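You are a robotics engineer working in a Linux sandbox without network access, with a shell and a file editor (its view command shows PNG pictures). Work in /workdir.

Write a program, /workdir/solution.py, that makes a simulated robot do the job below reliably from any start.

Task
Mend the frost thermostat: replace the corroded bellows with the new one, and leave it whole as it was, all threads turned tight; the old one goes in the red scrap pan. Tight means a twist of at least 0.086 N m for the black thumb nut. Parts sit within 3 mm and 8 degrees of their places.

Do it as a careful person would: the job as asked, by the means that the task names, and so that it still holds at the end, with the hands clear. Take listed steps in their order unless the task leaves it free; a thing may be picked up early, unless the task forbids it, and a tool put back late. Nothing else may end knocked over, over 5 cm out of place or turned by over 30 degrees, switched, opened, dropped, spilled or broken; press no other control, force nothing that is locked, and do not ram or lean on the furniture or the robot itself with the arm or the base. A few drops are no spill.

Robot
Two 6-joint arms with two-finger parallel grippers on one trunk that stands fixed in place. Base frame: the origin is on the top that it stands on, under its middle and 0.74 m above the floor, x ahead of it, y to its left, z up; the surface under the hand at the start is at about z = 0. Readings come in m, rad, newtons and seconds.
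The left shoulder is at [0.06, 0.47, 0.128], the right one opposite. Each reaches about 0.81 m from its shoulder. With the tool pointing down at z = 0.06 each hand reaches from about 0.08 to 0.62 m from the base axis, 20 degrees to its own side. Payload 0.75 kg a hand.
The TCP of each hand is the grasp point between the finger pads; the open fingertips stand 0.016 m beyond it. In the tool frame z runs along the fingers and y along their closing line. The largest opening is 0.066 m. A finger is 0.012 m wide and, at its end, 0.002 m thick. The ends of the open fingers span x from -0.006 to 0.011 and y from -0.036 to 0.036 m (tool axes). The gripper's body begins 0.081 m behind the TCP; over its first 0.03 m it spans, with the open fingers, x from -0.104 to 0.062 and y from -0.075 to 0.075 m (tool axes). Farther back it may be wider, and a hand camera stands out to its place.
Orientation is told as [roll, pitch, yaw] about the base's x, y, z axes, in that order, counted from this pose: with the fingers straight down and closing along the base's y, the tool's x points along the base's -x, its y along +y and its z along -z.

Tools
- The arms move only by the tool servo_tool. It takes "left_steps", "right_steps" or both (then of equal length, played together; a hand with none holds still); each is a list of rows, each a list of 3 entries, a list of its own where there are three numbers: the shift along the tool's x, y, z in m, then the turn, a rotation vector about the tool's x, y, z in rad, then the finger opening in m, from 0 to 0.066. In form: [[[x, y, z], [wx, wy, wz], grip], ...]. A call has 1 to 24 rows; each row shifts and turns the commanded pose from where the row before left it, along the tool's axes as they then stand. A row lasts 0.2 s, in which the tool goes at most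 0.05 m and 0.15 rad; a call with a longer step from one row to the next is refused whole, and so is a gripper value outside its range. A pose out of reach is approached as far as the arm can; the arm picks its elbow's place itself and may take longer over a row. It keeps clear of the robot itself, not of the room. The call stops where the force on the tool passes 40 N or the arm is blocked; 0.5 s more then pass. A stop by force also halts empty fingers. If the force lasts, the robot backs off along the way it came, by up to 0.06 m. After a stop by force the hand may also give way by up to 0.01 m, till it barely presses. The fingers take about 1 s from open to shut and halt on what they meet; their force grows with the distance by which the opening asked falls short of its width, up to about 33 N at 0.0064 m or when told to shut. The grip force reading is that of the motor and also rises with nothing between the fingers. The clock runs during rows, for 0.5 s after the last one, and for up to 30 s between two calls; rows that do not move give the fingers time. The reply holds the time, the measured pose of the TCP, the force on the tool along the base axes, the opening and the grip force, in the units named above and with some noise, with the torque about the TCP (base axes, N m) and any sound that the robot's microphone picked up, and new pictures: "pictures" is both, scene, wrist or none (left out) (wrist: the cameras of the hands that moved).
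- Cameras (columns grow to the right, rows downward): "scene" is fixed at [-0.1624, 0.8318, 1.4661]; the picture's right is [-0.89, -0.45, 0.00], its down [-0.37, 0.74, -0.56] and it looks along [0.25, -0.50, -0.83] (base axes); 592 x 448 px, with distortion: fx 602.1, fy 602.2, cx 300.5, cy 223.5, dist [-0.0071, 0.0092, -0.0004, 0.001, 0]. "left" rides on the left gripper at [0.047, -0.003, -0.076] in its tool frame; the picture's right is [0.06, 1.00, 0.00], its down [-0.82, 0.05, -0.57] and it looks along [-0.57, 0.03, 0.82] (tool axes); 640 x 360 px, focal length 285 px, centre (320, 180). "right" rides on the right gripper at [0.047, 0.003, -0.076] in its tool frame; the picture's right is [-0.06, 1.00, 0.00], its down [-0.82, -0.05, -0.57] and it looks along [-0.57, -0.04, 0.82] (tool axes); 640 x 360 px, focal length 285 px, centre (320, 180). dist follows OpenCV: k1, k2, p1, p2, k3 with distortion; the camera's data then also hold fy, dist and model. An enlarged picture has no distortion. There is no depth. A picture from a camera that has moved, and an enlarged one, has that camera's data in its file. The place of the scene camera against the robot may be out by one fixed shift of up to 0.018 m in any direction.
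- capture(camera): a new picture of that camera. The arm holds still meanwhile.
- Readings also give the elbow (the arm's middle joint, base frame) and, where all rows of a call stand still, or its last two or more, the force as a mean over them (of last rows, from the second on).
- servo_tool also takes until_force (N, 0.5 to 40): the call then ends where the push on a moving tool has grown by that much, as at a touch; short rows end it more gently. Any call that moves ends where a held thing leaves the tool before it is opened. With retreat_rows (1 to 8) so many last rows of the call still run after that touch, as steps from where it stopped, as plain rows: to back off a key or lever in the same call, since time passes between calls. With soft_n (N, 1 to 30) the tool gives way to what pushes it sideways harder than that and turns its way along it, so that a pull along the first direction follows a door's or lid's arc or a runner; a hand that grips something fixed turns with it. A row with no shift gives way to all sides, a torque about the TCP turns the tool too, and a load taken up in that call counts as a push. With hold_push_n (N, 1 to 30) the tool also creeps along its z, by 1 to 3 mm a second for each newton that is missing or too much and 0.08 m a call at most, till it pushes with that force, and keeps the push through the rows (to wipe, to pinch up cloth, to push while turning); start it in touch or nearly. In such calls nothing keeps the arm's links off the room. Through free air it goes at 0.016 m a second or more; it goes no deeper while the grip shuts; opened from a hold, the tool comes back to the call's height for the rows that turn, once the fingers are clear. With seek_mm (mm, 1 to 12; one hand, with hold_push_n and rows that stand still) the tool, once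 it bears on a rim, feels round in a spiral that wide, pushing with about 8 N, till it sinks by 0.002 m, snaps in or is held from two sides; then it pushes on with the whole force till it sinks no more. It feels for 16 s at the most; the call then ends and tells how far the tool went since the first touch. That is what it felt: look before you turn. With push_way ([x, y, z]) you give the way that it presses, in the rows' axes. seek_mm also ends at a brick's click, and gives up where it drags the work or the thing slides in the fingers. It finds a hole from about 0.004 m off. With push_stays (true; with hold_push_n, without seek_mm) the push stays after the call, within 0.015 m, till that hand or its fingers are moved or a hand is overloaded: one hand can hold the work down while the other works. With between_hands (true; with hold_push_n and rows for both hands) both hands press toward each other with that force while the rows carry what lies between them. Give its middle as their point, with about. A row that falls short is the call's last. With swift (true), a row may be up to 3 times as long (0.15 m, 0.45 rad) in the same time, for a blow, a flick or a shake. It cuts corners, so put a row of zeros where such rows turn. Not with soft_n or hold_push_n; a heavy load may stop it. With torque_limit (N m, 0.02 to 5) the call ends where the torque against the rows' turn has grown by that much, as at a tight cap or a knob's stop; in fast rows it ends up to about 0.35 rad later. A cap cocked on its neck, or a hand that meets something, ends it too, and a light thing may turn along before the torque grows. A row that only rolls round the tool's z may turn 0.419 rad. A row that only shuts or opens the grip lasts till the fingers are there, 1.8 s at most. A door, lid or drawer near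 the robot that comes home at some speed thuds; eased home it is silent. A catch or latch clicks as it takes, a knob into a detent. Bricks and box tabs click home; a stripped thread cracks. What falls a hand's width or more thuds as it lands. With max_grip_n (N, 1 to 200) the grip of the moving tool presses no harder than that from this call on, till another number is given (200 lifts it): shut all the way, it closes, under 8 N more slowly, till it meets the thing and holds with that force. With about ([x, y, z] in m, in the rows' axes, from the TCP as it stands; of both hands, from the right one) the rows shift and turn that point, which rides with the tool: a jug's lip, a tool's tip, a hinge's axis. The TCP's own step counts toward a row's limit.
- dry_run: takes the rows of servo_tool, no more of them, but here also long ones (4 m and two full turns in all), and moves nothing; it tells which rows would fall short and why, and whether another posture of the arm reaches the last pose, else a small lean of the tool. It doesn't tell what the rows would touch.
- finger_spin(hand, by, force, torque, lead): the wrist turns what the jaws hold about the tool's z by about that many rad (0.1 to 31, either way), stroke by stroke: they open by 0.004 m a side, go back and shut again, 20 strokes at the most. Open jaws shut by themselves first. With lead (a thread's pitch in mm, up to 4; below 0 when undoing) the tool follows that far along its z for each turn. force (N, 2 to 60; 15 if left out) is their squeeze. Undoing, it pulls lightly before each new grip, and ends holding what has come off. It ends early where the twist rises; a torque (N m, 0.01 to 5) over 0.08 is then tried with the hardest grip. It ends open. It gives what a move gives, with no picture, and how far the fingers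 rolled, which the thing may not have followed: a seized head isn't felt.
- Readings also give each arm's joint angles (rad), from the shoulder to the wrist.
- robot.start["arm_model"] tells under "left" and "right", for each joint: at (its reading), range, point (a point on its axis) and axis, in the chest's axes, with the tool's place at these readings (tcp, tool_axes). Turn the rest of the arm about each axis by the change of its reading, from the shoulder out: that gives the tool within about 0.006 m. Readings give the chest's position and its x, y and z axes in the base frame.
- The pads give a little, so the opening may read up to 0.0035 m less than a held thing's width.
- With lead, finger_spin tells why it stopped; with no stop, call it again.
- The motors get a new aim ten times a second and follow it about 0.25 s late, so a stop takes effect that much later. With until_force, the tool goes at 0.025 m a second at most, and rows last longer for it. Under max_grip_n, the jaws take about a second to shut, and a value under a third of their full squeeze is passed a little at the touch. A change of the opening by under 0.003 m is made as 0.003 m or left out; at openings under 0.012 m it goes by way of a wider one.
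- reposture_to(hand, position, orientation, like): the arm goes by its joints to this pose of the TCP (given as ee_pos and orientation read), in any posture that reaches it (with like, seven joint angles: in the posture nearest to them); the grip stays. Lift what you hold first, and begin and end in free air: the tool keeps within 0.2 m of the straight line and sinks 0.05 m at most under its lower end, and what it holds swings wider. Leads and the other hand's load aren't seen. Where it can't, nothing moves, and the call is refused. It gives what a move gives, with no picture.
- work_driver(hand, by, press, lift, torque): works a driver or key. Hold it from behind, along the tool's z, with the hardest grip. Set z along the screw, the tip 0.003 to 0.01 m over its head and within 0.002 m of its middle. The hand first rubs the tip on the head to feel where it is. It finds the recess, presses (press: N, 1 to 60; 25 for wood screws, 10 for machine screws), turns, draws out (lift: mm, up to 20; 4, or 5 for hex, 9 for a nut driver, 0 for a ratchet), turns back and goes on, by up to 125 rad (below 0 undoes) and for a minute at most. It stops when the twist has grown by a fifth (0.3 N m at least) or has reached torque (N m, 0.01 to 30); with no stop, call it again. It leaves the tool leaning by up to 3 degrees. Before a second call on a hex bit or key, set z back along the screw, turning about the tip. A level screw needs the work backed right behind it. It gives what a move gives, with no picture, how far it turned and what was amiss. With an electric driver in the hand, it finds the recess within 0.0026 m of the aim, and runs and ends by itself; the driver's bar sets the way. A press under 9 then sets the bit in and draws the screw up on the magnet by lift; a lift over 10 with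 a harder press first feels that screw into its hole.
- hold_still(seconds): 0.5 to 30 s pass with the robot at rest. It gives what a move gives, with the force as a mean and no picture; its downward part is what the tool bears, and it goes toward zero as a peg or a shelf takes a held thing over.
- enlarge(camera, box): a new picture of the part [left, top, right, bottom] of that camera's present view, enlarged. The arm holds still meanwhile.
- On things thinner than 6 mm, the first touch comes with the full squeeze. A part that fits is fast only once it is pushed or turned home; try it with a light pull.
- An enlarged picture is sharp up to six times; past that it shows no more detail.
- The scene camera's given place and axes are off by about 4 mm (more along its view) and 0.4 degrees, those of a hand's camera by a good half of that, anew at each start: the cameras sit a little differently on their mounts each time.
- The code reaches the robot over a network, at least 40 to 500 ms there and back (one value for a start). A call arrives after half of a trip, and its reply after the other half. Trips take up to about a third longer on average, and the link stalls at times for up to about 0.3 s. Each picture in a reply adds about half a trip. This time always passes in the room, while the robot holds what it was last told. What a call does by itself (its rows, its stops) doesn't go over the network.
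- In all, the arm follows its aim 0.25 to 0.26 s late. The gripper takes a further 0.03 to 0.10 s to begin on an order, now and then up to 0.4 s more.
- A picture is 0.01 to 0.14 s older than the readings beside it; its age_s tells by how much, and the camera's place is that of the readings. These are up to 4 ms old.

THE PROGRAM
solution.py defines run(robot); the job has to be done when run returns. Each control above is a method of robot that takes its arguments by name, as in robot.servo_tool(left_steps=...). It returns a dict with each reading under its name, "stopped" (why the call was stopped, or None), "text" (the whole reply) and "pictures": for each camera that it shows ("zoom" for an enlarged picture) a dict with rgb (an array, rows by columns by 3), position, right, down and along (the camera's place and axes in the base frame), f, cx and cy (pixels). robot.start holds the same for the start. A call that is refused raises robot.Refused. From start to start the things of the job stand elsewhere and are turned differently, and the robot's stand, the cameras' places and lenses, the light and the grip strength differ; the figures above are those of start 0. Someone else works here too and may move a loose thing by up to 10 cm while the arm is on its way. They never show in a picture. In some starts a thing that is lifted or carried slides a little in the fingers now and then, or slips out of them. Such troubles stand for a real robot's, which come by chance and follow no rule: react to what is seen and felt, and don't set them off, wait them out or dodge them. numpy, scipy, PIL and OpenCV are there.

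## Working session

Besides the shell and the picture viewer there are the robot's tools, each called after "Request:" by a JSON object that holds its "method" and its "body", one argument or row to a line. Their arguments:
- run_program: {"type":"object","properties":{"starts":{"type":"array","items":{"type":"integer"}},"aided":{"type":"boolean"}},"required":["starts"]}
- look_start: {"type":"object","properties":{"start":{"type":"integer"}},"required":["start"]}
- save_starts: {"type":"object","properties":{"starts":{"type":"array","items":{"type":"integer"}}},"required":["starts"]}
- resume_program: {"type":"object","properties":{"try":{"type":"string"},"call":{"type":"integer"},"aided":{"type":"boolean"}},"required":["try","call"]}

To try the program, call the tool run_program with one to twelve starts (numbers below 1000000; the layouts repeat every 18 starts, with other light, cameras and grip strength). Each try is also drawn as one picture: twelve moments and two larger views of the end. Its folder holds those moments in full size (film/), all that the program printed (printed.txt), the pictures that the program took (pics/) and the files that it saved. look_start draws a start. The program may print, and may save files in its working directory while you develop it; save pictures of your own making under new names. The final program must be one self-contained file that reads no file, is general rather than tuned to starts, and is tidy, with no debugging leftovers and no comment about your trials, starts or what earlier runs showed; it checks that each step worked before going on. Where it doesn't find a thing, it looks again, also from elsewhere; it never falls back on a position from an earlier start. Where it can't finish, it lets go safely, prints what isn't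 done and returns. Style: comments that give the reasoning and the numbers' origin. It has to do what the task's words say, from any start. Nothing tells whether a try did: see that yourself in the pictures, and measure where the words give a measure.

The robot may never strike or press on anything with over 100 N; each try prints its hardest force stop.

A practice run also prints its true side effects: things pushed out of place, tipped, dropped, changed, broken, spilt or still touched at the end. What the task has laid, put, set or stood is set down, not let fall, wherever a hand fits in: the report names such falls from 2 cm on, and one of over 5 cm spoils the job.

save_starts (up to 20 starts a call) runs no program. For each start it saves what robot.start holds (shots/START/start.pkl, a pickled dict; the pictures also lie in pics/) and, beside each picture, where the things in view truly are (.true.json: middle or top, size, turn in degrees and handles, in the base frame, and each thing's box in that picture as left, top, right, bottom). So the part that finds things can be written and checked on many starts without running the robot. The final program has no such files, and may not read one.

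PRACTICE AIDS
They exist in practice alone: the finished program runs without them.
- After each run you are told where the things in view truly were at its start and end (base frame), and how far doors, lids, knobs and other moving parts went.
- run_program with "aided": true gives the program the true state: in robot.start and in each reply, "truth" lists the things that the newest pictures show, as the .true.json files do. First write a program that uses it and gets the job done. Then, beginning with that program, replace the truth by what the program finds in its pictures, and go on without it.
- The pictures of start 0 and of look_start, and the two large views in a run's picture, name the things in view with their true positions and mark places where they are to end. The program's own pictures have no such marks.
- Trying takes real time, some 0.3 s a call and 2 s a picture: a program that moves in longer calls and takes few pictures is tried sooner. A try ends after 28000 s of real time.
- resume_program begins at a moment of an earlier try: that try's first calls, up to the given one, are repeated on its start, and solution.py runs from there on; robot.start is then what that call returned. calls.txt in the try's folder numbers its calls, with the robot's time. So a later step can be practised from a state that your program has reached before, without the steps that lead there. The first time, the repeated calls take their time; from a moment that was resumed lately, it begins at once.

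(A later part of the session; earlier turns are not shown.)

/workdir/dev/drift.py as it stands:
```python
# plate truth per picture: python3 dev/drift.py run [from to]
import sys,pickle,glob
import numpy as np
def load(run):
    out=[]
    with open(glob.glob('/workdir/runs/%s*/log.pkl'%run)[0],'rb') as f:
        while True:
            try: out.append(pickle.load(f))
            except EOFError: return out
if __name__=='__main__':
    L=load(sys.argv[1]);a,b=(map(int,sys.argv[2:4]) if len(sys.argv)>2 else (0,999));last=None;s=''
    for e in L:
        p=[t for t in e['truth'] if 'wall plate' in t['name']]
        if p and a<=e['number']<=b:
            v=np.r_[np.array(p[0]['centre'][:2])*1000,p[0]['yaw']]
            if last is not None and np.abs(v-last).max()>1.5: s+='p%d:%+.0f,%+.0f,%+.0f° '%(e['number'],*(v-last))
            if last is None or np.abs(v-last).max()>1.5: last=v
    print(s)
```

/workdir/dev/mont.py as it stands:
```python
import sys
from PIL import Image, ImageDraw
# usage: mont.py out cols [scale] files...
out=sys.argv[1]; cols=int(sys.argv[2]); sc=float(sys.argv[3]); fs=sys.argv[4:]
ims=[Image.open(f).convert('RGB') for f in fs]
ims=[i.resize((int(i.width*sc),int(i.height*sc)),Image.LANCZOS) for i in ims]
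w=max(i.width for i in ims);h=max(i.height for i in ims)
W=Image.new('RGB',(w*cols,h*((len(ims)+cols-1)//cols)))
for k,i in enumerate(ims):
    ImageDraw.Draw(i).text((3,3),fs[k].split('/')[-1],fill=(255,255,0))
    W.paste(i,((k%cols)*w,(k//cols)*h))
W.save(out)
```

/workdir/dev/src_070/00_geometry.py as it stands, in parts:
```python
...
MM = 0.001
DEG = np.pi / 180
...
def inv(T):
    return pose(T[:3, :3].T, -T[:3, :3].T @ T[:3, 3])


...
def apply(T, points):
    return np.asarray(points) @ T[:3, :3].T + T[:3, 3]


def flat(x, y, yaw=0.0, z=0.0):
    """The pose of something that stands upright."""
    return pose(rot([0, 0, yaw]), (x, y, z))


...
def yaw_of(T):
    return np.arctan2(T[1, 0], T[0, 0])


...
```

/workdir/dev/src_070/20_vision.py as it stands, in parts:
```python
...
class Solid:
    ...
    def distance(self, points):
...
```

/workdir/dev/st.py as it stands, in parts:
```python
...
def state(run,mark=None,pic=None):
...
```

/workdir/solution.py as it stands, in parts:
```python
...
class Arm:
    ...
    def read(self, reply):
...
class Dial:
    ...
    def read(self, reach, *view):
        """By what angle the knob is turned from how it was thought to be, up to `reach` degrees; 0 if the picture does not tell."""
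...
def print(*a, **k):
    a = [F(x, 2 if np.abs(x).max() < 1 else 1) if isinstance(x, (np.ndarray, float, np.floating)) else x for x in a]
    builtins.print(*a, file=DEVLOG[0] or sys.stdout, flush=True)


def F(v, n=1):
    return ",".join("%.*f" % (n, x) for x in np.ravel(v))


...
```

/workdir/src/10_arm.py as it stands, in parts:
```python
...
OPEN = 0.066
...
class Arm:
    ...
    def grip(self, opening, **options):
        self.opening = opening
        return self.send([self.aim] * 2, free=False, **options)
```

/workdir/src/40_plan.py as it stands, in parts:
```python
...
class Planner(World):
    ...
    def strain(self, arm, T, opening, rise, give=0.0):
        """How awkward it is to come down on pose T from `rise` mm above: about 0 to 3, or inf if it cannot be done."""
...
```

View /tmp/m.png

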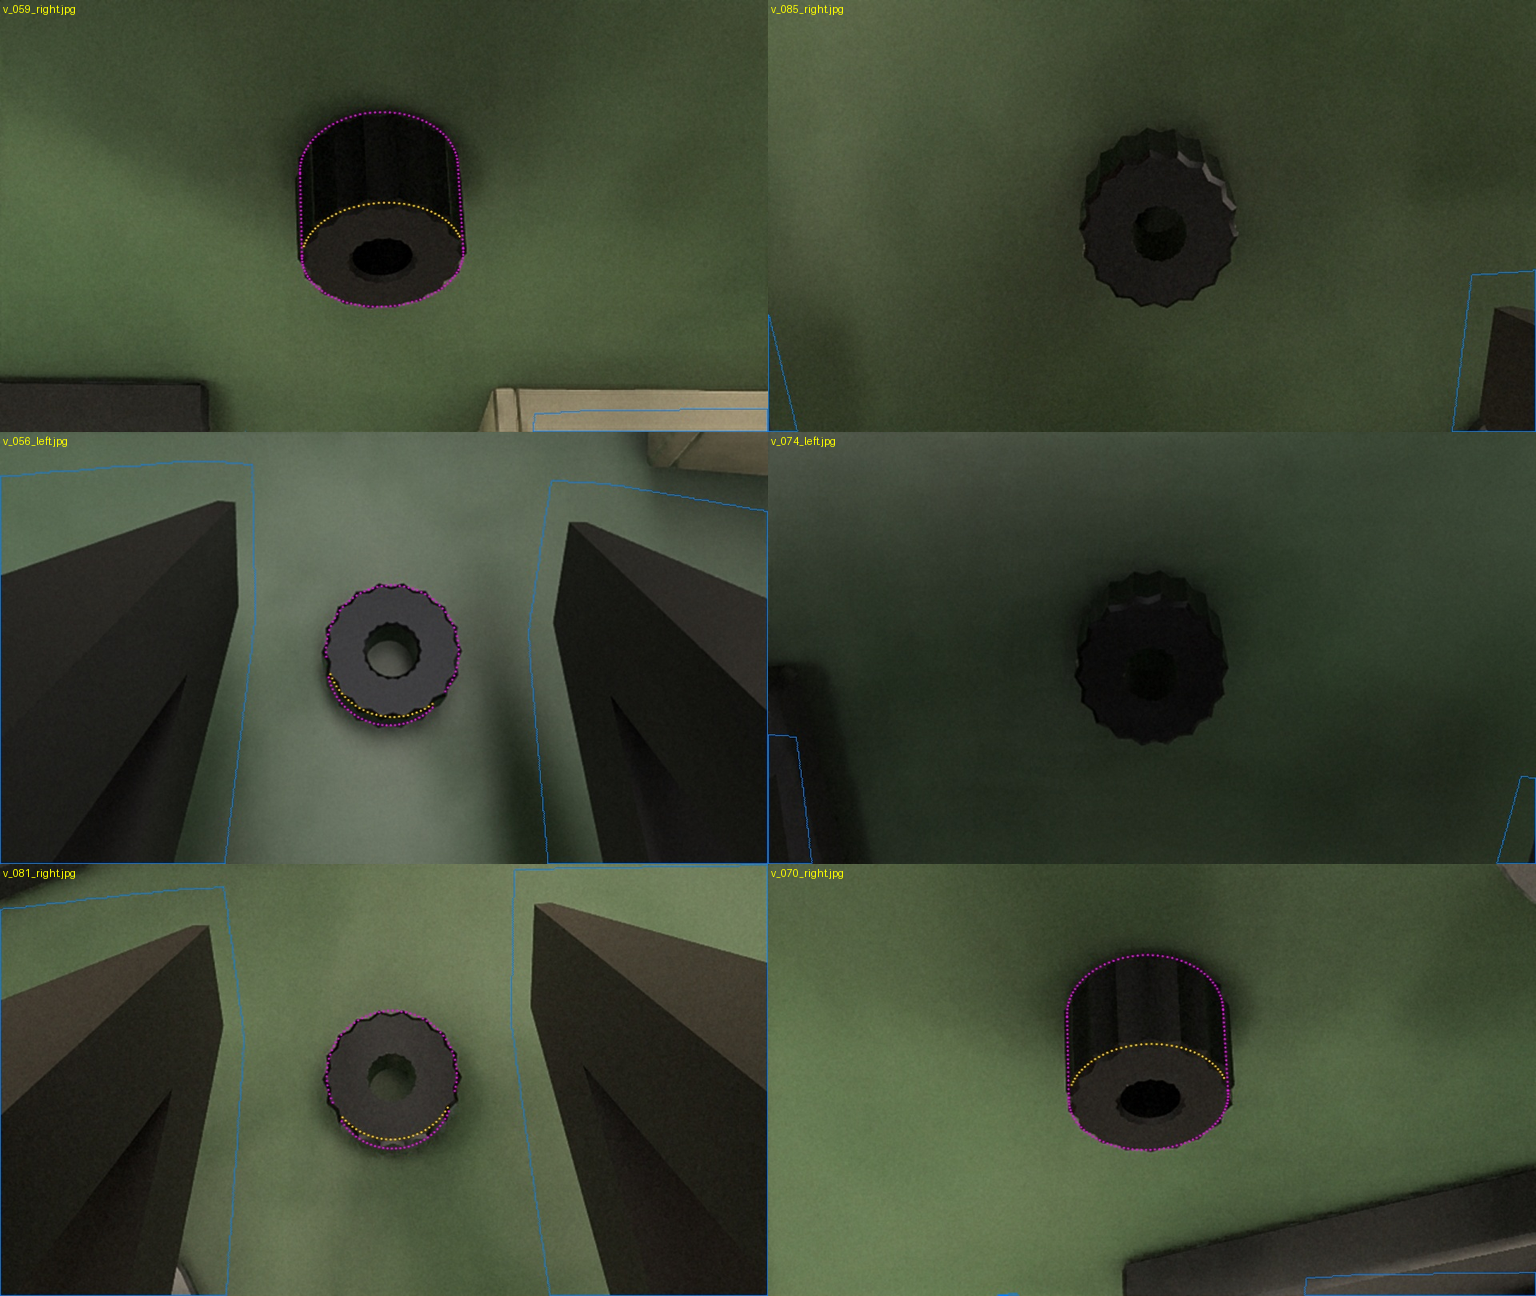

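```bash
cd /workdir; python3 - <<'E'
p='src/00_geometry.py'
s=open(p).read()
doc='''"""Mends the frost thermostat.

Off come the knob, the cover, two thumb nuts and the switch bridge. The corroded bellows goes into the
scrap pan, and all is put together again round the new one.

The arms are soft and their readings are some degrees off, so the program works by sight. It fits models of
the parts to the pictures and keeps all poses, also those of the hands and cameras, in one Kalman filter.
Each step is checked; after trouble it finds out what lies where, and takes the step up again.
"""
'''
if not s.startswith('"""'): open(p,'w').write(doc+s)
E
cat > dev/clean.sh <<'E'
cd /workdir; cat src/*.py | grep -v "# DEV" > solution.py; python3 -m py_compile solution.py && python3 -m pyflakes solution.py 2>/dev/null; grep -n "traceback\| F(\|print(" solution.py; wc solution.py
E
sh dev/clean.sh
grep -h "insert" runs/0{62,64,70}_*/dev.txt | head -0; for d in runs/0{62,64,70}_*; do sed -n '/STEP 11/,/STEP 13/p' $d/dev.txt | grep "   insert" | awk '{split($2,a,","); split($5,f,","); printf "%s(%s) ", a[3], f[3]}'; echo $d; done
```

```text
2135:        print("The thermostat is mended.")
2137:        print("Stopped because %s. Not done: %s." % (trouble, "; ".join(what for what, _ in steps)))
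2141:        print("The hands are not clear, because %s." % trouble)
  2141  15184 117386 solution.py
runs/062_start200
4.2(15.5) 4.3(9.3) runs/062_start202
4.1(14.3) 2.2(7.7) runs/062_start204
8.2(16.9) 4.9(6.4) 4.4(11.1) runs/062_start205
3.3(8.4) 6.9(14.9) 3.6(12.0) runs/064_start306
3.7(16.7) 6.5(19.3) 6.2(20.9) 3.1(8.2) runs/064_start307
runs/064_start309
3.7(6.2) 3.7(14.3) runs/064_start311
4.8(12.6) 4.2(4.5) runs/064_start312
5.2(4.8) 2.9(10.4) runs/064_start317
4.2(13.8) 6.2(18.3) 3.0(10.9) runs/064_start319
5.4(14.4) 3.1(13.4) runs/064_start321
3.7(12.9) 3.2(13.2) runs/064_start322
6.0(13.2) 3.6(12.8) runs/064_start323
4.3(12.4) 5.1(12.8) runs/070_start402
4.6(11.6) 7.9(15.2) 4.4(10.3) runs/070_start403
3.7(11.1) 4.0(7.0) runs/070_start405
3.8(13.6) 3.8(9.8) runs/070_start408
4.0(9.2) 4.3(16.3) runs/070_start409
4.5(8.2) 8.4(16.5) 5.2(5.7) runs/070_start410
4.5(11.5) 5.1(15.6) runs/070_start412
4.9(9.8) 7.4(12.1) 4.7(8.4) runs/070_start413
4.0(6.6) 4.6(10.5) runs/070_start414
9.0(14.4) 6.4(15.1) 5.0(17.4) runs/070_start415
4.7(8.3) 7.5(15.4) 4.1(8.9) runs/070_start418
```

Request:
{"method": "run_program", "body": {
  "starts": [1008,1009,1010,1011,1012,1013,1014,1015,1016,1017,1019]
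}}

```text
start 1008: the program ran to its end; ended at 1597 s after 818 calls; force stops 0; side effects: none; picture: runs/078_start1008/film.png
truly, at the start (base frame, m): thermostat wall plate middle [0.13, 0.006, 0.025], turned -73.0 degrees; new bellows middle [0.194, 0.198, 0.015], turned -117.0 degrees; vented cover middle [0.13, 0.006, 0.034], turned -73.0 degrees; temperature knob middle [0.132, -0.002, 0.067], turned -73.0 degrees; red scrap pan top [0.18, -0.158, 0.004], turned 83.0 degrees; spares tray middle [0.194, 0.198, 0.012], turned -117.0 degrees; leaflet middle [0.571, 0.02, 0.133], turned -109.0 degrees; scrap pan middle [0.18, -0.158, 0.015], turned 83.0 degrees
truly, at the end (base frame, m): thermostat wall plate middle [0.117, 0.01, 0.025], turned -71.0 degrees; new bellows middle [0.045, 0.152, 0.011], turned -97.0 degrees; switch bridge middle [0.058, -0.12, 0.018], turned -71.0 degrees; black thumb nut middle [0.062, 0.097, 0.005], turned -164.0 degrees; black thumb nut middle [0.065, -0.023, 0.005], turned -100.0 degrees; vented cover middle [0.266, -0.011, 0.024], turned -164.0 degrees; temperature knob middle [0.207, 0.057, 0.01], turned -164.0 degrees; corroded bellows middle [0.183, -0.159, 0.015], turned -127.0 degrees; red scrap pan top [0.18, -0.158, 0.004], turned 83.0 degrees; spares tray middle [0.194, 0.198, 0.012], turned -117.0 degrees; scrap pan middle [0.18, -0.158, 0.015], turned 83.0 degrees
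Stopped because no hand can get at the thumb nut. Not done: clear the plate; seat the new bellows; put the bridge back; screw on one nut; screw on the other nut; check the inside; put the cover back; put the knob back; leave the thermostat where it stood.

start 1009: the program ran to its end; ended at 1274 s after 678 calls; force stops 0; side effects: none; picture: runs/078_start1009/film.png
truly, at the start (base frame, m): thermostat wall plate middle [0.259, -0.13, 0.025], turned -57.0 degrees; new bellows middle [0.159, 0.094, 0.015], turned -69.0 degrees; vented cover middle [0.259, -0.13, 0.034], turned -57.0 degrees; temperature knob middle [0.263, -0.136, 0.067], turned -57.0 degrees; red scrap pan top [0.29, -0.32, 0.004], turned -90.0 degrees; scrap pan middle [0.29, -0.32, 0.015], turned -90.0 degrees
truly, at the end (base frame, m): thermostat wall plate middle [0.254, -0.139, 0.025], turned -60.0 degrees; switch bridge middle [0.258, -0.146, 0.05], turned -60.0 degrees; vented cover middle [0.254, -0.139, 0.034], turned -60.0 degrees; temperature knob middle [0.258, -0.146, 0.067], turned -62.0 degrees; corroded bellows middle [0.294, -0.321, 0.015], turned -89.0 degrees; red scrap pan top [0.29, -0.32, 0.004], turned -90.0 degrees; scrap pan middle [0.29, -0.32, 0.015], turned -90.0 degrees; spares tray middle [0.159, 0.094, 0.012], turned -69.0 degrees
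The thermostat is mended.

start 1010: the program ran to its end; ended at 1459 s after 750 calls; force stops 0; side effects: none; picture: runs/078_start1010/film.png
truly, at the start (base frame, m): thermostat wall plate middle [0.369, 0.053, 0.025], turned -54.0 degrees; new bellows middle [0.159, 0.23, 0.015], turned -121.0 degrees; vented cover middle [0.369, 0.053, 0.034], turned -54.0 degrees; temperature knob middle [0.374, 0.046, 0.067], turned -54.0 degrees; red scrap pan top [0.29, -0.22, 0.004], turned -90.0 degrees; scrap pan middle [0.29, -0.22, 0.015], turned -90.0 degrees; spares tray middle [0.159, 0.23, 0.012], turned -121.0 degrees; leaflet middle [0.595, 0.099, 0.133], turned -102.0 degrees
truly, at the end (base frame, m): thermostat wall plate middle [0.367, 0.051, 0.025], turned -54.0 degrees; black thumb nut middle [0.35, 0.075, 0.046], turned -30.0 degrees; vented cover middle [0.367, 0.051, 0.034], turned -55.0 degrees; temperature knob middle [0.372, 0.044, 0.067], turned -55.0 degrees; corroded bellows middle [0.288, -0.215, 0.015], turned -177.0 degrees; red scrap pan top [0.29, -0.22, 0.004], turned -90.0 degrees; spares tray middle [0.159, 0.23, 0.012], turned -121.0 degrees; scrap pan middle [0.29, -0.22, 0.015], turned -90.0 degrees
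The thermostat is mended.

start 1011: the program ran to its end; ended at 1504 s after 771 calls; force stops 0; side effects: none; picture: runs/078_start1011/film.png
truly, at the start (base frame, m): thermostat wall plate middle [0.317, 0.005, 0.025], turned -64.0 degrees; new bellows middle [0.353, 0.205, 0.015], turned -57.0 degrees; vented cover middle [0.317, 0.005, 0.034], turned -64.0 degrees; temperature knob middle [0.321, -0.002, 0.067], turned -64.0 degrees; red scrap pan top [0.29, -0.32, 0.004], turned -90.0 degrees; scrap pan middle [0.29, -0.32, 0.015], turned -90.0 degrees; spares tray middle [0.353, 0.205, 0.012], turned -57.0 degrees; leaflet middle [0.643, 0.056, 0.133], turned -91.0 degrees
truly, at the end (base frame, m): thermostat wall plate middle [0.319, 0.006, 0.025], turned -64.0 degrees; switch bridge middle [0.322, -0.002, 0.05], turned -64.0 degrees; vented cover middle [0.319, 0.006, 0.034], turned -64.0 degrees; temperature knob middle [0.323, -0.002, 0.067], turned -64.0 degrees; corroded bellows middle [0.292, -0.323, 0.015], turned -88.0 degrees; red scrap pan top [0.29, -0.32, 0.004], turned -90.0 degrees; scrap pan middle [0.29, -0.32, 0.015], turned -90.0 degrees; spares tray middle [0.353, 0.205, 0.012], turned -57.0 degrees
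The thermostat is mended.

start 1012: the program ran to its end; ended at 1322 s after 695 calls; force stops 0; side effects: none; picture: runs/078_start1012/film.png
truly, at the start (base frame, m): thermostat wall plate middle [0.346, 0.098, 0.025], turned -144.0 degrees; new bellows middle [0.152, 0.178, 0.015], turned -85.0 degrees; vented cover middle [0.346, 0.098, 0.034], turned -144.0 degrees; temperature knob middle [0.339, 0.093, 0.067], turned -144.0 degrees; red scrap pan top [0.28, -0.08, 0.004], turned 122.0 degrees; scrap pan middle [0.28, -0.08, 0.015], turned 122.0 degrees; leaflet middle [0.573, 0.102, 0.133], turned -80.0 degrees; spares tray middle [0.152, 0.178, 0.012], turned -85.0 degrees
truly, at the end (base frame, m): thermostat wall plate middle [0.335, 0.105, 0.025], turned -145.0 degrees; black thumb nut middle [0.359, 0.122, 0.046], turned -136.0 degrees; black thumb nut middle [0.297, 0.079, 0.046], turned -139.0 degrees; vented cover middle [0.335, 0.105, 0.034], turned -145.0 degrees; temperature knob middle [0.328, 0.101, 0.067], turned -145.0 degrees; corroded bellows middle [0.278, -0.078, 0.015], turned -91.0 degrees; red scrap pan top [0.28, -0.08, 0.004], turned 122.0 degrees; spares tray middle [0.152, 0.178, 0.012], turned -85.0 degrees; scrap pan middle [0.28, -0.08, 0.015], turned 122.0 degrees
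The thermostat is mended.

start 1013: the program ran to its end; ended at 1339 s after 683 calls; force stops 0; side effects: none; picture: runs/078_start1013/film.png
truly, at the start (base frame, m): thermostat wall plate middle [0.334, -0.006, 0.025], turned -96.0 degrees; new bellows middle [0.274, 0.172, 0.015], turned -91.0 degrees; vented cover middle [0.334, -0.006, 0.034], turned -96.0 degrees; temperature knob middle [0.334, -0.014, 0.067], turned -96.0 degrees; red scrap pan top [0.29, -0.27, 0.004], turned -90.0 degrees; scrap pan middle [0.29, -0.27, 0.015], turned -90.0 degrees; spares tray middle [0.274, 0.172, 0.012], turned -91.0 degrees; leaflet middle [0.633, 0.096, 0.133], turned -93.0 degrees
truly, at the end (base frame, m): thermostat wall plate middle [0.332, -0.015, 0.025], turned -100.0 degrees; new bellows middle [0.331, -0.023, 0.022], turned -133.0 degrees; switch bridge middle [0.331, -0.024, 0.05], turned -101.0 degrees; black thumb nut middle [0.338, 0.014, 0.046], turned -161.0 degrees; vented cover middle [0.332, -0.015, 0.034], turned -100.0 degrees; temperature knob middle [0.331, -0.023, 0.067], turned -100.0 degrees; corroded bellows middle [0.29, -0.269, 0.015], turned -120.0 degrees; red scrap pan top [0.29, -0.27, 0.004], turned -90.0 degrees; scrap pan middle [0.29, -0.27, 0.015], turned -90.0 degrees; spares tray middle [0.274, 0.172, 0.012], turned -91.0 degrees
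The thermostat is mended.

start 1014: the program ran to its end; ended at 1514 s after 740 calls; force stops 0; side effects: none; picture: runs/078_start1014/film.png
truly, at the start (base frame, m): thermostat wall plate middle [0.177, -0.027, 0.025], turned 50.0 degrees; new bellows middle [0.116, -0.241, 0.015], turned 99.0 degrees; vented cover middle [0.177, -0.027, 0.034], turned 50.0 degrees; temperature knob middle [0.182, -0.021, 0.067], turned 50.0 degrees; spares tray middle [0.116, -0.241, 0.012], turned 99.0 degrees; scrap pan middle [0.06, 0.27, 0.015], turned 90.0 degrees
truly, at the end (base frame, m): thermostat wall plate middle [0.174, -0.027, 0.025], turned 52.0 degrees; new bellows middle [0.179, -0.02, 0.022], turned 119.0 degrees; switch bridge middle [0.179, -0.021, 0.05], turned 51.0 degrees; vented cover middle [0.174, -0.027, 0.034], turned 52.0 degrees; temperature knob middle [0.179, -0.021, 0.067], turned 51.0 degrees; corroded bellows middle [0.063, 0.272, 0.015], turned 58.0 degrees; spares tray middle [0.116, -0.241, 0.012], turned 99.0 degrees; scrap pan middle [0.06, 0.27, 0.015], turned 90.0 degrees
The thermostat is mended.

start 1015: the program ran to its end; ended at 1394 s after 703 calls; force stops 1, the hardest at 40 N; side effects: none; picture: runs/078_start1015/film.png
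truly, at the start (base frame, m): thermostat wall plate middle [0.341, -0.087, 0.025], turned -46.0 degrees; new bellows middle [0.198, 0.044, 0.015], turned -96.0 degrees; vented cover middle [0.341, -0.087, 0.034], turned -46.0 degrees; temperature knob middle [0.346, -0.092, 0.067], turned -46.0 degrees; red scrap pan top [0.17, -0.135, 0.004], turned 146.0 degrees; leaflet middle [0.559, 0.028, 0.133], turned -85.0 degrees; spares tray middle [0.198, 0.044, 0.012], turned -96.0 degrees; scrap pan middle [0.17, -0.135, 0.015], turned 146.0 degrees
truly, at the end (base frame, m): thermostat wall plate middle [0.338, -0.093, 0.025], turned -49.0 degrees; new bellows middle [0.344, -0.099, 0.022], turned -55.0 degrees; vented cover middle [0.338, -0.093, 0.034], turned -48.0 degrees; temperature knob middle [0.343, -0.099, 0.067], turned -44.0 degrees; corroded bellows middle [0.171, -0.137, 0.015], turned -64.0 degrees; red scrap pan top [0.17, -0.135, 0.004], turned 146.0 degrees; scrap pan middle [0.17, -0.135, 0.015], turned 146.0 degrees
The thermostat is mended.

start 1016: the program ran to its end; ended at 1524 s after 755 calls; force stops 0; side effects: none; picture: runs/078_start1016/film.png
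truly, at the start (base frame, m): thermostat wall plate middle [0.387, -0.002, 0.025], turned -109.0 degrees; new bellows middle [0.203, 0.208, 0.015], turned -76.0 degrees; vented cover middle [0.387, -0.002, 0.034], turned -109.0 degrees; temperature knob middle [0.385, -0.009, 0.067], turned -109.0 degrees; red scrap pan top [0.29, -0.27, 0.004], turned -90.0 degrees; spares tray middle [0.203, 0.208, 0.012], turned -76.0 degrees; scrap pan middle [0.29, -0.27, 0.015], turned -90.0 degrees; leaflet middle [0.613, -0.101, 0.133], turned -85.0 degrees
truly, at the end (base frame, m): thermostat wall plate middle [0.387, -0.003, 0.025], turned -109.0 degrees; new bellows middle [0.384, -0.01, 0.022], turned -95.0 degrees; switch bridge middle [0.384, -0.01, 0.05], turned -109.0 degrees; vented cover middle [0.387, -0.003, 0.034], turned -108.0 degrees; temperature knob middle [0.384, -0.01, 0.067], turned -109.0 degrees; corroded bellows middle [0.287, -0.266, 0.015], turned 151.0 degrees; red scrap pan top [0.29, -0.27, 0.004], turned -90.0 degrees; scrap pan middle [0.29, -0.27, 0.015], turned -90.0 degrees; spares tray middle [0.203, 0.208, 0.012], turned -76.0 degrees
The thermostat is mended.

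start 1017: the program ran to its end; ended at 1517 s after 760 calls; force stops 0; side effects: none; picture: runs/078_start1017/film.png
truly, at the start (base frame, m): thermostat wall plate middle [0.125, -0.053, 0.025], turned 77.0 degrees; new bellows middle [0.107, -0.276, 0.015], turned 69.0 degrees; vented cover middle [0.125, -0.053, 0.034], turned 77.0 degrees; temperature knob middle [0.127, -0.045, 0.067], turned 77.0 degrees; red scrap pan top [0.06, 0.27, 0.004], turned 90.0 degrees; spares tray middle [0.107, -0.276, 0.012], turned 69.0 degrees; scrap pan middle [0.06, 0.27, 0.015], turned 90.0 degrees
truly, at the end (base frame, m): thermostat wall plate middle [0.126, -0.055, 0.025], turned 77.0 degrees; new bellows middle [0.128, -0.047, 0.022], turned 86.0 degrees; switch bridge middle [0.128, -0.047, 0.05], turned 77.0 degrees; black thumb nut middle [0.119, -0.084, 0.046], turned 115.0 degrees; black thumb nut middle [0.136, -0.01, 0.046], turned 99.0 degrees; vented cover middle [0.126, -0.055, 0.034], turned 77.0 degrees; temperature knob middle [0.128, -0.047, 0.067], turned 77.0 degrees; corroded bellows middle [0.06, 0.271, 0.015], turned 59.0 degrees; red scrap pan top [0.06, 0.27, 0.004], turned 90.0 degrees; spares tray middle [0.107, -0.276, 0.012], turned 69.0 degrees; scrap pan middle [0.06, 0.27, 0.015], turned 90.0 degrees
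The thermostat is mended.

start 1019: the program ran to its end; ended at 1374 s after 695 calls; force stops 0; side effects: none; picture: runs/078_start1019/film.png
truly, at the start (base frame, m): thermostat wall plate middle [0.303, -0.076, 0.025], turned -116.0 degrees; new bellows middle [0.255, 0.163, 0.015], turned -92.0 degrees; vented cover middle [0.303, -0.076, 0.034], turned -116.0 degrees; temperature knob middle [0.299, -0.083, 0.067], turned -116.0 degrees; scrap pan middle [0.29, -0.37, 0.015], turned -90.0 degrees; spares tray middle [0.255, 0.163, 0.012], turned -92.0 degrees; leaflet middle [0.551, -0.139, 0.133], turned -103.0 degrees
truly, at the end (base frame, m): thermostat wall plate middle [0.297, -0.085, 0.025], turned -126.0 degrees; new bellows middle [0.292, -0.091, 0.022], turned -66.0 degrees; switch bridge middle [0.291, -0.091, 0.05], turned -126.0 degrees; black thumb nut middle [0.314, -0.061, 0.046], turned -120.0 degrees; black thumb nut middle [0.27, -0.122, 0.046], turned -148.0 degrees; vented cover middle [0.297, -0.085, 0.034], turned -125.0 degrees; temperature knob middle [0.292, -0.091, 0.067], turned -125.0 degrees; corroded bellows middle [0.29, -0.368, 0.015], turned -150.0 degrees; red scrap pan top [0.29, -0.37, 0.004], turned -90.0 degrees; scrap pan middle [0.29, -0.37, 0.015], turned -90.0 degrees; spares tray middle [0.255, 0.163, 0.012], turned -92.0 degrees
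The thermostat is mended.
```

```bash
cd /workdir; cp -r src dev/src_078; cp solution.py dev/solution_078.py; ls runs/078_start1008 runs/078_start1008/film; ls runs/078_start1008/pics | wc -l; grep -n "slip\|left the tool\|thud\|heard" runs/078_start1008/calls.txt | head -20; head -5 runs/078_start1008/calls.txt | cut -c1-300
```

```text
runs/078_start1008:
calls.txt
film
film.png
pics
printed.txt
solution.py

runs/078_start1008/film:
00_0s.png
01_50s.png
02_91s.png
03_159s.png
04_257s.png
05_365s.png
06_564s.png
07_740s.png
08_919s.png
09_1135s.png
10_1334s.png
11_1597s.png
366
1 5.3 s servo_tool
2 7.0 s servo_tool
3 12.0 s servo_tool
4 12.2 s capture
5 12.4 s capture
```

View /workdir/runs/078_start1008/film.png

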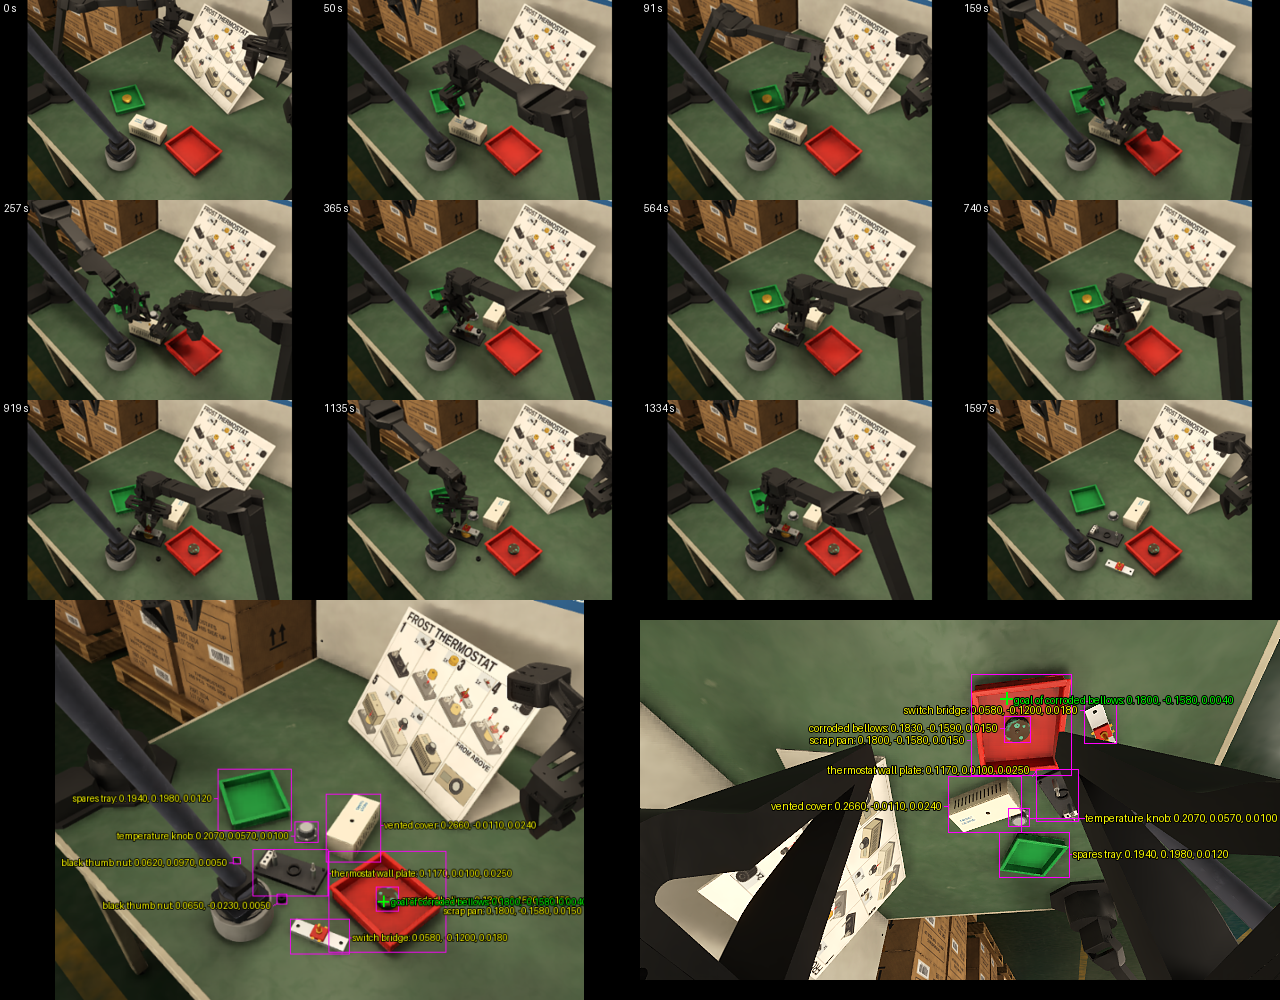

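```bash
cd /workdir; r=runs/078_start1008; python3 dev/mont.py /tmp/m.png 3 0.9 $r/film/07* $r/film/08* $r/film/09* $r/film/10* $r/film/11*; awk '{print $1,$2,$4}' $r/calls.txt | grep -v "servo_tool\|capture" | tr '\n' ';'; echo; ls $r/pics | grep png | grep -v "left\|right" | tr '\n' ' '
```

```text
7 21.8 reposture_to;16 46.3 reposture_to;27 75.1 hold_still;29 76.2 enlarge;49 126.0 enlarge;248 536.5 reposture_to;624 1224.3 reposture_to;626 1229.9 reposture_to;629 1236.4 hold_still;633 1244.1 enlarge;634 1246.8 hold_still;636 1248.5 enlarge;772 1500.9 reposture_to;812 1580.7 hold_still;817 1592.6 enlarge;
000_scene.png 006_scene.png 040_zoom.png 066_zoom.png 690_zoom.png 693_zoom.png 879_zoom.png 
```

View /tmp/m.png

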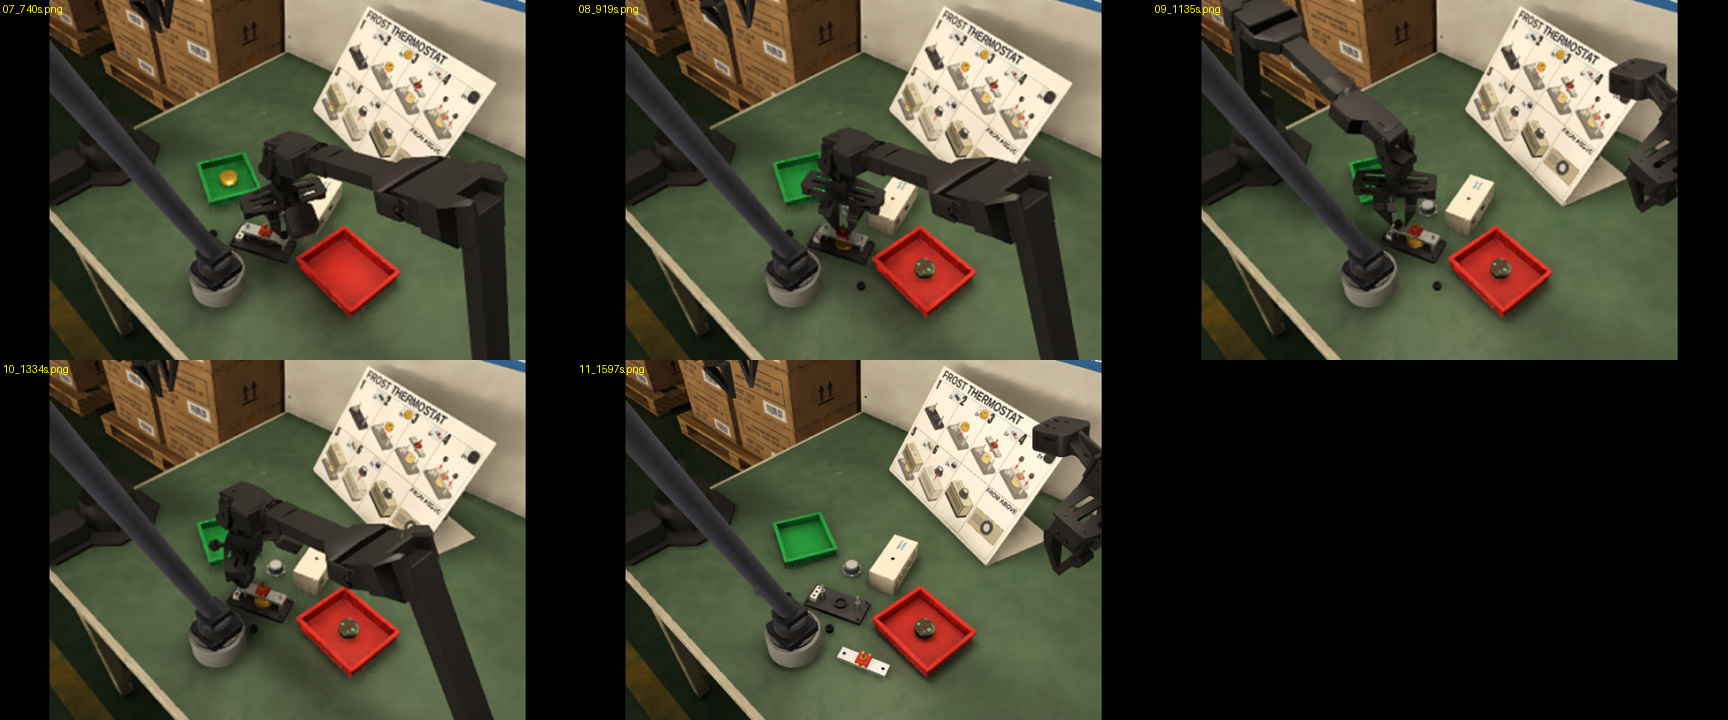

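```bash
cd /workdir; cat dev/st.py; cat dev/holdtest2.py | head -50; cat dev/sub.py; ls runs/070_start402/state*; grep -c "is not where" runs/0{62,64,70}_*/dev.txt; grep -h TROUBLE runs/0{62,64,70}_*/dev.txt | sort | uniq -c
```

```text
# offline: job = state(run, mark or picture number)
import pickle,sys,glob
sys.path.insert(0,'/workdir/dev')
exec(''.join(open(f).read() for f in sorted(glob.glob('/workdir/src/*.py'))))
exec(open('/workdir/dev/hook.py').read().split('_picture, _observe')[0])
from drift import load
class R: Refused=Exception
def state(run,mark=None,pic=None):
    d=glob.glob('/workdir/runs/%s*'%run)[0]
    r=R();r.start=pickle.load(open(d+'/start.pkl','rb'));job=Job(r)
    if pic is None: restore(job,pickle.load(open(d+'/state_%s.pkl'%mark,'rb')));return job
    e=[e for e in load(run) if e['number']==pic][0];restore(job,e['state'])
    data=dict(e['data']);data['rgb']=cv2.imdecode(data['rgb'],1)
    class Cam:
        def capture(s,camera): return dict(pictures={camera:data})
        def enlarge(s,camera,box): return dict(pictures={'zoom':data})
    r.capture=Cam().capture;r.enlarge=Cam().enlarge;r.truth=e['truth']
    cam=job.scene if e['camera']=='scene' else [a.camera for a in job.arms if a.name==e['camera']][0]
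    return job,job.picture(cam)
exec(open('/workdir/dev/st.py').read())
def report(job,thing):
    for k,grip in enumerate(thing.grips+[g.narrow for g in thing.grips]):
        t0=time.time(); ways=job.holds(thing,grip); line='grip %d: %d ways %.1fs'%(k,len(ways),time.time()-t0)
        if ways:
            cost,arm,G=ways[0]; T=thing.T@G
            before=(thing.parent,thing.local,STANDING); q=arm.q; arm.q=arm.reach(T); arm.hold=grip; job.take(arm,thing); t0=time.time()
            try:
                goal=job.parking(arm,thing,thing.T[:2,3]); line+=' cost %.1f %s handtilt %.0f -> set at tilt %.0f, %.0f mm away, %.1fs'%(cost,arm.name,np.arccos(-T[2,2])/DEG,tilt_of(goal)/DEG,norm((goal-thing.T)[:2,3])/MM,time.time()-t0)
            except Trouble as e: line+=' '+str(e)
            arm.q=q; job.put(thing,*before)
        print(line)
if __name__=='__main__':
  for name,n in (('bridge',42),('new',79),('nuts[0]',17)):
    job,p=state('060_start122',pic=n); thing=eval('job.'+name); t=true_of(job,thing)
    print(name,job.locate(thing,[p],np.array(t['centre'][:2]),0.1,True,False)); report(job,thing)
import glob
def sub(f, a, b, n=1):
    path=glob.glob('/workdir/src/%s*.py'%f)[0]
    s=open(path).read(); assert s.count(a)>=1, (path,a)
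    assert n==0 or s.count(a)==1, ('many',path,a)
    open(path,'w').write(s.replace(a,b))
def between(f, a, b, new):
    path=glob.glob('/workdir/src/%s*.py'%f)[0]
    s=open(path).read(); assert s.count(a)==1,(s.count(a),a); i=s.index(a); j=s.index(b,i+1) if b else len(s)
    open(path,'w').write(s[:i]+new+s[j:])
runs/070_start402/state_0.pkl
runs/070_start402/state_1.pkl
runs/070_start402/state_10.pkl
runs/070_start402/state_11.pkl
runs/070_start402/state_12.pkl
runs/070_start402/state_13.pkl
runs/070_start402/state_14.pkl
runs/070_start402/state_15.pkl
runs/070_start402/state_16.pkl
runs/070_start402/state_17.pkl
runs/070_start402/state_2.pkl
runs/070_start402/state_3.pkl
runs/070_start402/state_4.pkl
runs/070_start402/state_5.pkl
runs/070_start402/state_6.pkl
runs/070_start402/state_7.pkl
runs/070_start402/state_8.pkl
runs/070_start402/state_9.pkl
runs/062_start200/dev.txt:0
runs/062_start202/dev.txt:0
runs/062_start204/dev.txt:0
runs/062_start205/dev.txt:3
runs/064_start306/dev.txt:0
runs/064_start307/dev.txt:2
runs/064_start309/dev.txt:9
runs/064_start311/dev.txt:1
runs/064_start312/dev.txt:1
runs/064_start317/dev.txt:0
runs/064_start319/dev.txt:1
runs/064_start321/dev.txt:2
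runs/064_start322/dev.txt:8
runs/064_start323/dev.txt:0
runs/070_start402/dev.txt:1
runs/070_start403/dev.txt:1
runs/070_start405/dev.txt:0
runs/070_start408/dev.txt:1
runs/070_start409/dev.txt:2
runs/070_start410/dev.txt:0
runs/070_start412/dev.txt:1
runs/070_start413/dev.txt:1
runs/070_start414/dev.txt:0
runs/070_start415/dev.txt:1
runs/070_start418/dev.txt:2
      1    TROUBLE no hand can get at the thumb nut
      1    TROUBLE the bridge is not where it was
      1    TROUBLE the cover is not where it was
      3    TROUBLE the knob does not go on
      1    TROUBLE the knob does not snap home
      3    TROUBLE the new bellows is not where it was
      6    TROUBLE the scrap pan is not where it was
      1    TROUBLE the spares tray is not where it was
     20    TROUBLE the thermostat is not where it was
      3    TROUBLE the thumb nut is not where it was
      7    TROUBLE there is no room to turn the thumb nut
```

```bash
cd /workdir; for d in runs/070_* runs/062_* runs/064_*; do echo -n "$d: "; grep "STEP\|TROUBLE" $d/dev.txt | awk '/STEP/{s=$2} /TROUBLE/{$1=""; printf "[%s%s] ", s, $0}' | cut -c1-250; echo; done
cat > dev/moved.py <<'E'
# how often a part that someone has moved has no workable hold
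exec(open('/workdir/dev/st.py').read())
rng=np.random.default_rng(int(sys.argv[1])); N=int(sys.argv[2])
def true_gap(job,thing,T):
    pts=apply(T,thing.skin*[1,1,0]+[0,0,5*MM])
    return min(s.distance(apply(inv(o.T),pts)).min() for o in job.things if o is not thing and o.root not in job.arms for s in o.solids)
CASES=(('bridge',10),('nuts[0]',11),('nuts[1]',12),('cover',14),('knob',15))
if __name__=='__main__':
  for run in sys.argv[3:]:
    line=run
    for name,m in CASES:
        job=state(run,m); thing=eval('job.'+name); T0=thing.T
        for arm in job.arms: arm.q=arm.rest; arm.opening=arm.width=OPEN
        bad=[];n=0
        while n<N:
            d=rng.uniform(0.04,0.10); a=rng.uniform(0,2*np.pi)
            T=flat(T0[0,3]+d*np.cos(a),T0[1,3]+d*np.sin(a),yaw_of(T0)+rng.uniform(-.5,.5))
            g=true_gap(job,thing,T)
            if g<10*MM: continue
            n+=1; thing.local=T
            if not any(job.strain(arm,thing.T@G,grip.opening,grip.rise,grip.give)<np.inf for grip in thing.grips+[g.narrow for g in thing.grips] for _,G in grip.poses for arm in job.arms):
                bad.append('(%.0f,%.0f,y%.0f g%.0f)'%(T[0,3]/MM,T[1,3]/MM,yaw_of(T)/DEG,g/MM))
        line+=' | %s %d %s'%(name,len(bad),''.join(bad[:3]))
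    print(line,flush=True)
E
export OMP_NUM_THREADS=1; (timeout 500 python3 dev/moved.py 1 40 070_start402 070_start403 070_start405 070_start408 070_start409 070_start410 064_start306 064_start307 > /tmp/a.txt 2>&1 & timeout 500 python3 dev/moved.py 2 40 070_start412 070_start413 070_start414 070_start415 070_start418 064_start311 064_start317 064_start323 > /tmp/b.txt 2>&1; wait); cat /tmp/a.txt /tmp/b.txt
```

```text
runs/070_start402: [9 the new bellows is not where it was] 

runs/070_start403: [12 the thumb nut is not where it was] 

runs/070_start405: 
runs/070_start408: [7 the scrap pan is not where it was] 

runs/070_start409: [7 the scrap pan is not where it was] [10 the bridge is not where it was] 

runs/070_start410: 
runs/070_start412: [12 the thumb nut is not where it was] 

runs/070_start413: [9 the new bellows is not where it was] 

runs/070_start414: [15 the knob does not go on] 

runs/070_start415: [7 the scrap pan is not where it was] 

runs/070_start418: [5 the thumb nut is not where it was] [7 the scrap pan is not where it was] 

runs/062_start200: [5 no hand can get at the thumb nut] [5 there is no room to turn the thumb nut] [5 there is no room to turn the thumb nut] [5 there is no room to turn the thumb nut] [5 there is no room to turn the thumb nut] [5 there is no room to turn the thumb nut

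runs/062_start202: 
runs/062_start204: 
runs/062_start205: [9 the new bellows is not where it was] [11 the thermostat is not where it was] [11 the thermostat is not where it was] 

runs/064_start306: 
runs/064_start307: [2 the thermostat is not where it was] [7 the scrap pan is not where it was] 

runs/064_start309: [4 the thermostat is not where it was] [4 the thermostat is not where it was] [4 the thermostat is not where it was] [4 the thermostat is not where it was] [4 the thermostat is not where it was] [4 the thermostat is not where it was] [4 the thermosta

runs/064_start311: [11 the thermostat is not where it was] 

runs/064_start312: [14 the cover is not where it was] 

runs/064_start317: 
runs/064_start319: [1 the spares tray is not where it was] 

runs/064_start321: [3 the thermostat is not where it was] [7 the scrap pan is not where it was] [15 the knob does not go on] [15 the knob does not go on] 

runs/064_start322: [15 the knob does not snap home] [15 the thermostat is not where it was] [15 the thermostat is not where it was] [15 the thermostat is not where it was] [15 the thermostat is not where it was] [15 the thermostat is not where it was] [15 the thermosta

runs/064_start323: 
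070_start402 | bridge 0  | nuts[0] 8 (82,-20,y38 g32)(27,-80,y85 g31)(50,-74,y56 g37) | nuts[1] 0  | cover 0  | knob 0 
070_start403 | bridge 0  | nuts[0] 0  | nuts[1] 7 (478,-224,y96 g25)(504,-127,y139 g19)(506,-125,y119 g20) | cover 0  | knob 0 
070_start405 | bridge 1 (-45,-101,y82 g15) | nuts[0] 3 (52,-57,y54 g24)(0,-88,y58 g35)(27,-72,y90 g23) | nuts[1] 0  | cover 0  | knob 0 
070_start408 | bridge 0  | nuts[0] 0  | nuts[1] 4 (264,11,y70 g12)(265,-65,y54 g14)(264,3,y76 g12) | cover 0  | knob 0 
070_start409 | bridge 0  | nuts[0] 9 (417,-112,y146 g17)(417,-74,y114 g21)(362,-50,y127 g10) | nuts[1] 2 (379,-197,y66 g11)(367,-122,y53 g14) | cover 0  | knob 0 
070_start410 | bridge 0  | nuts[0] 8 (411,159,y-101 g14)(409,69,y-56 g12)(454,99,y-50 g11) | nuts[1] 0  | cover 0  | knob 0 
064_start306 | bridge 0  | nuts[0] 6 (-24,62,y93 g14)(-0,80,y61 g27)(-20,86,y93 g36) | nuts[1] 0  | cover 0  | knob 0 
064_start307 | bridge 0  | nuts[0] 0  | nuts[1] 0  | cover 0  | knob 0 
070_start412 | bridge 0  | nuts[0] 0  | nuts[1] 0  | cover 0  | knob 0 
070_start413 | bridge 0  | nuts[0] 4 (62,-39,y29 g20)(61,-58,y63 g18)(64,-28,y77 g17) | nuts[1] 12 (19,-86,y3 g34)(46,-75,y-32 g35)(46,-45,y5 g11) | cover 0  | knob 0 
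070_start414 | bridge 0  | nuts[0] 7 (9,78,y94 g26)(40,71,y61 g28)(35,57,y84 g14) | nuts[1] 0  | cover 0  | knob 0 
070_start415 | bridge 0  | nuts[0] 0  | nuts[1] 0  | cover 0  | knob 0 
070_start418 | bridge 0  | nuts[0] 7 (453,96,y-61 g11)(470,2,y-65 g11)(440,-3,y-83 g41) | nuts[1] 0  | cover 0  | knob 0 
064_start311 | bridge 0  | nuts[0] 0  | nuts[1] 0  | cover 0  | knob 0 
064_start317 | bridge 0  | nuts[0] 0  | nuts[1] 0  | cover 0  | knob 0 
064_start323 | bridge 0  | nuts[0] 0  | nuts[1] 9 (74,12,y-11 g10)(-5,-89,y-33 g36)(-36,-79,y5 g34) | cover 0  | knob 0 
```

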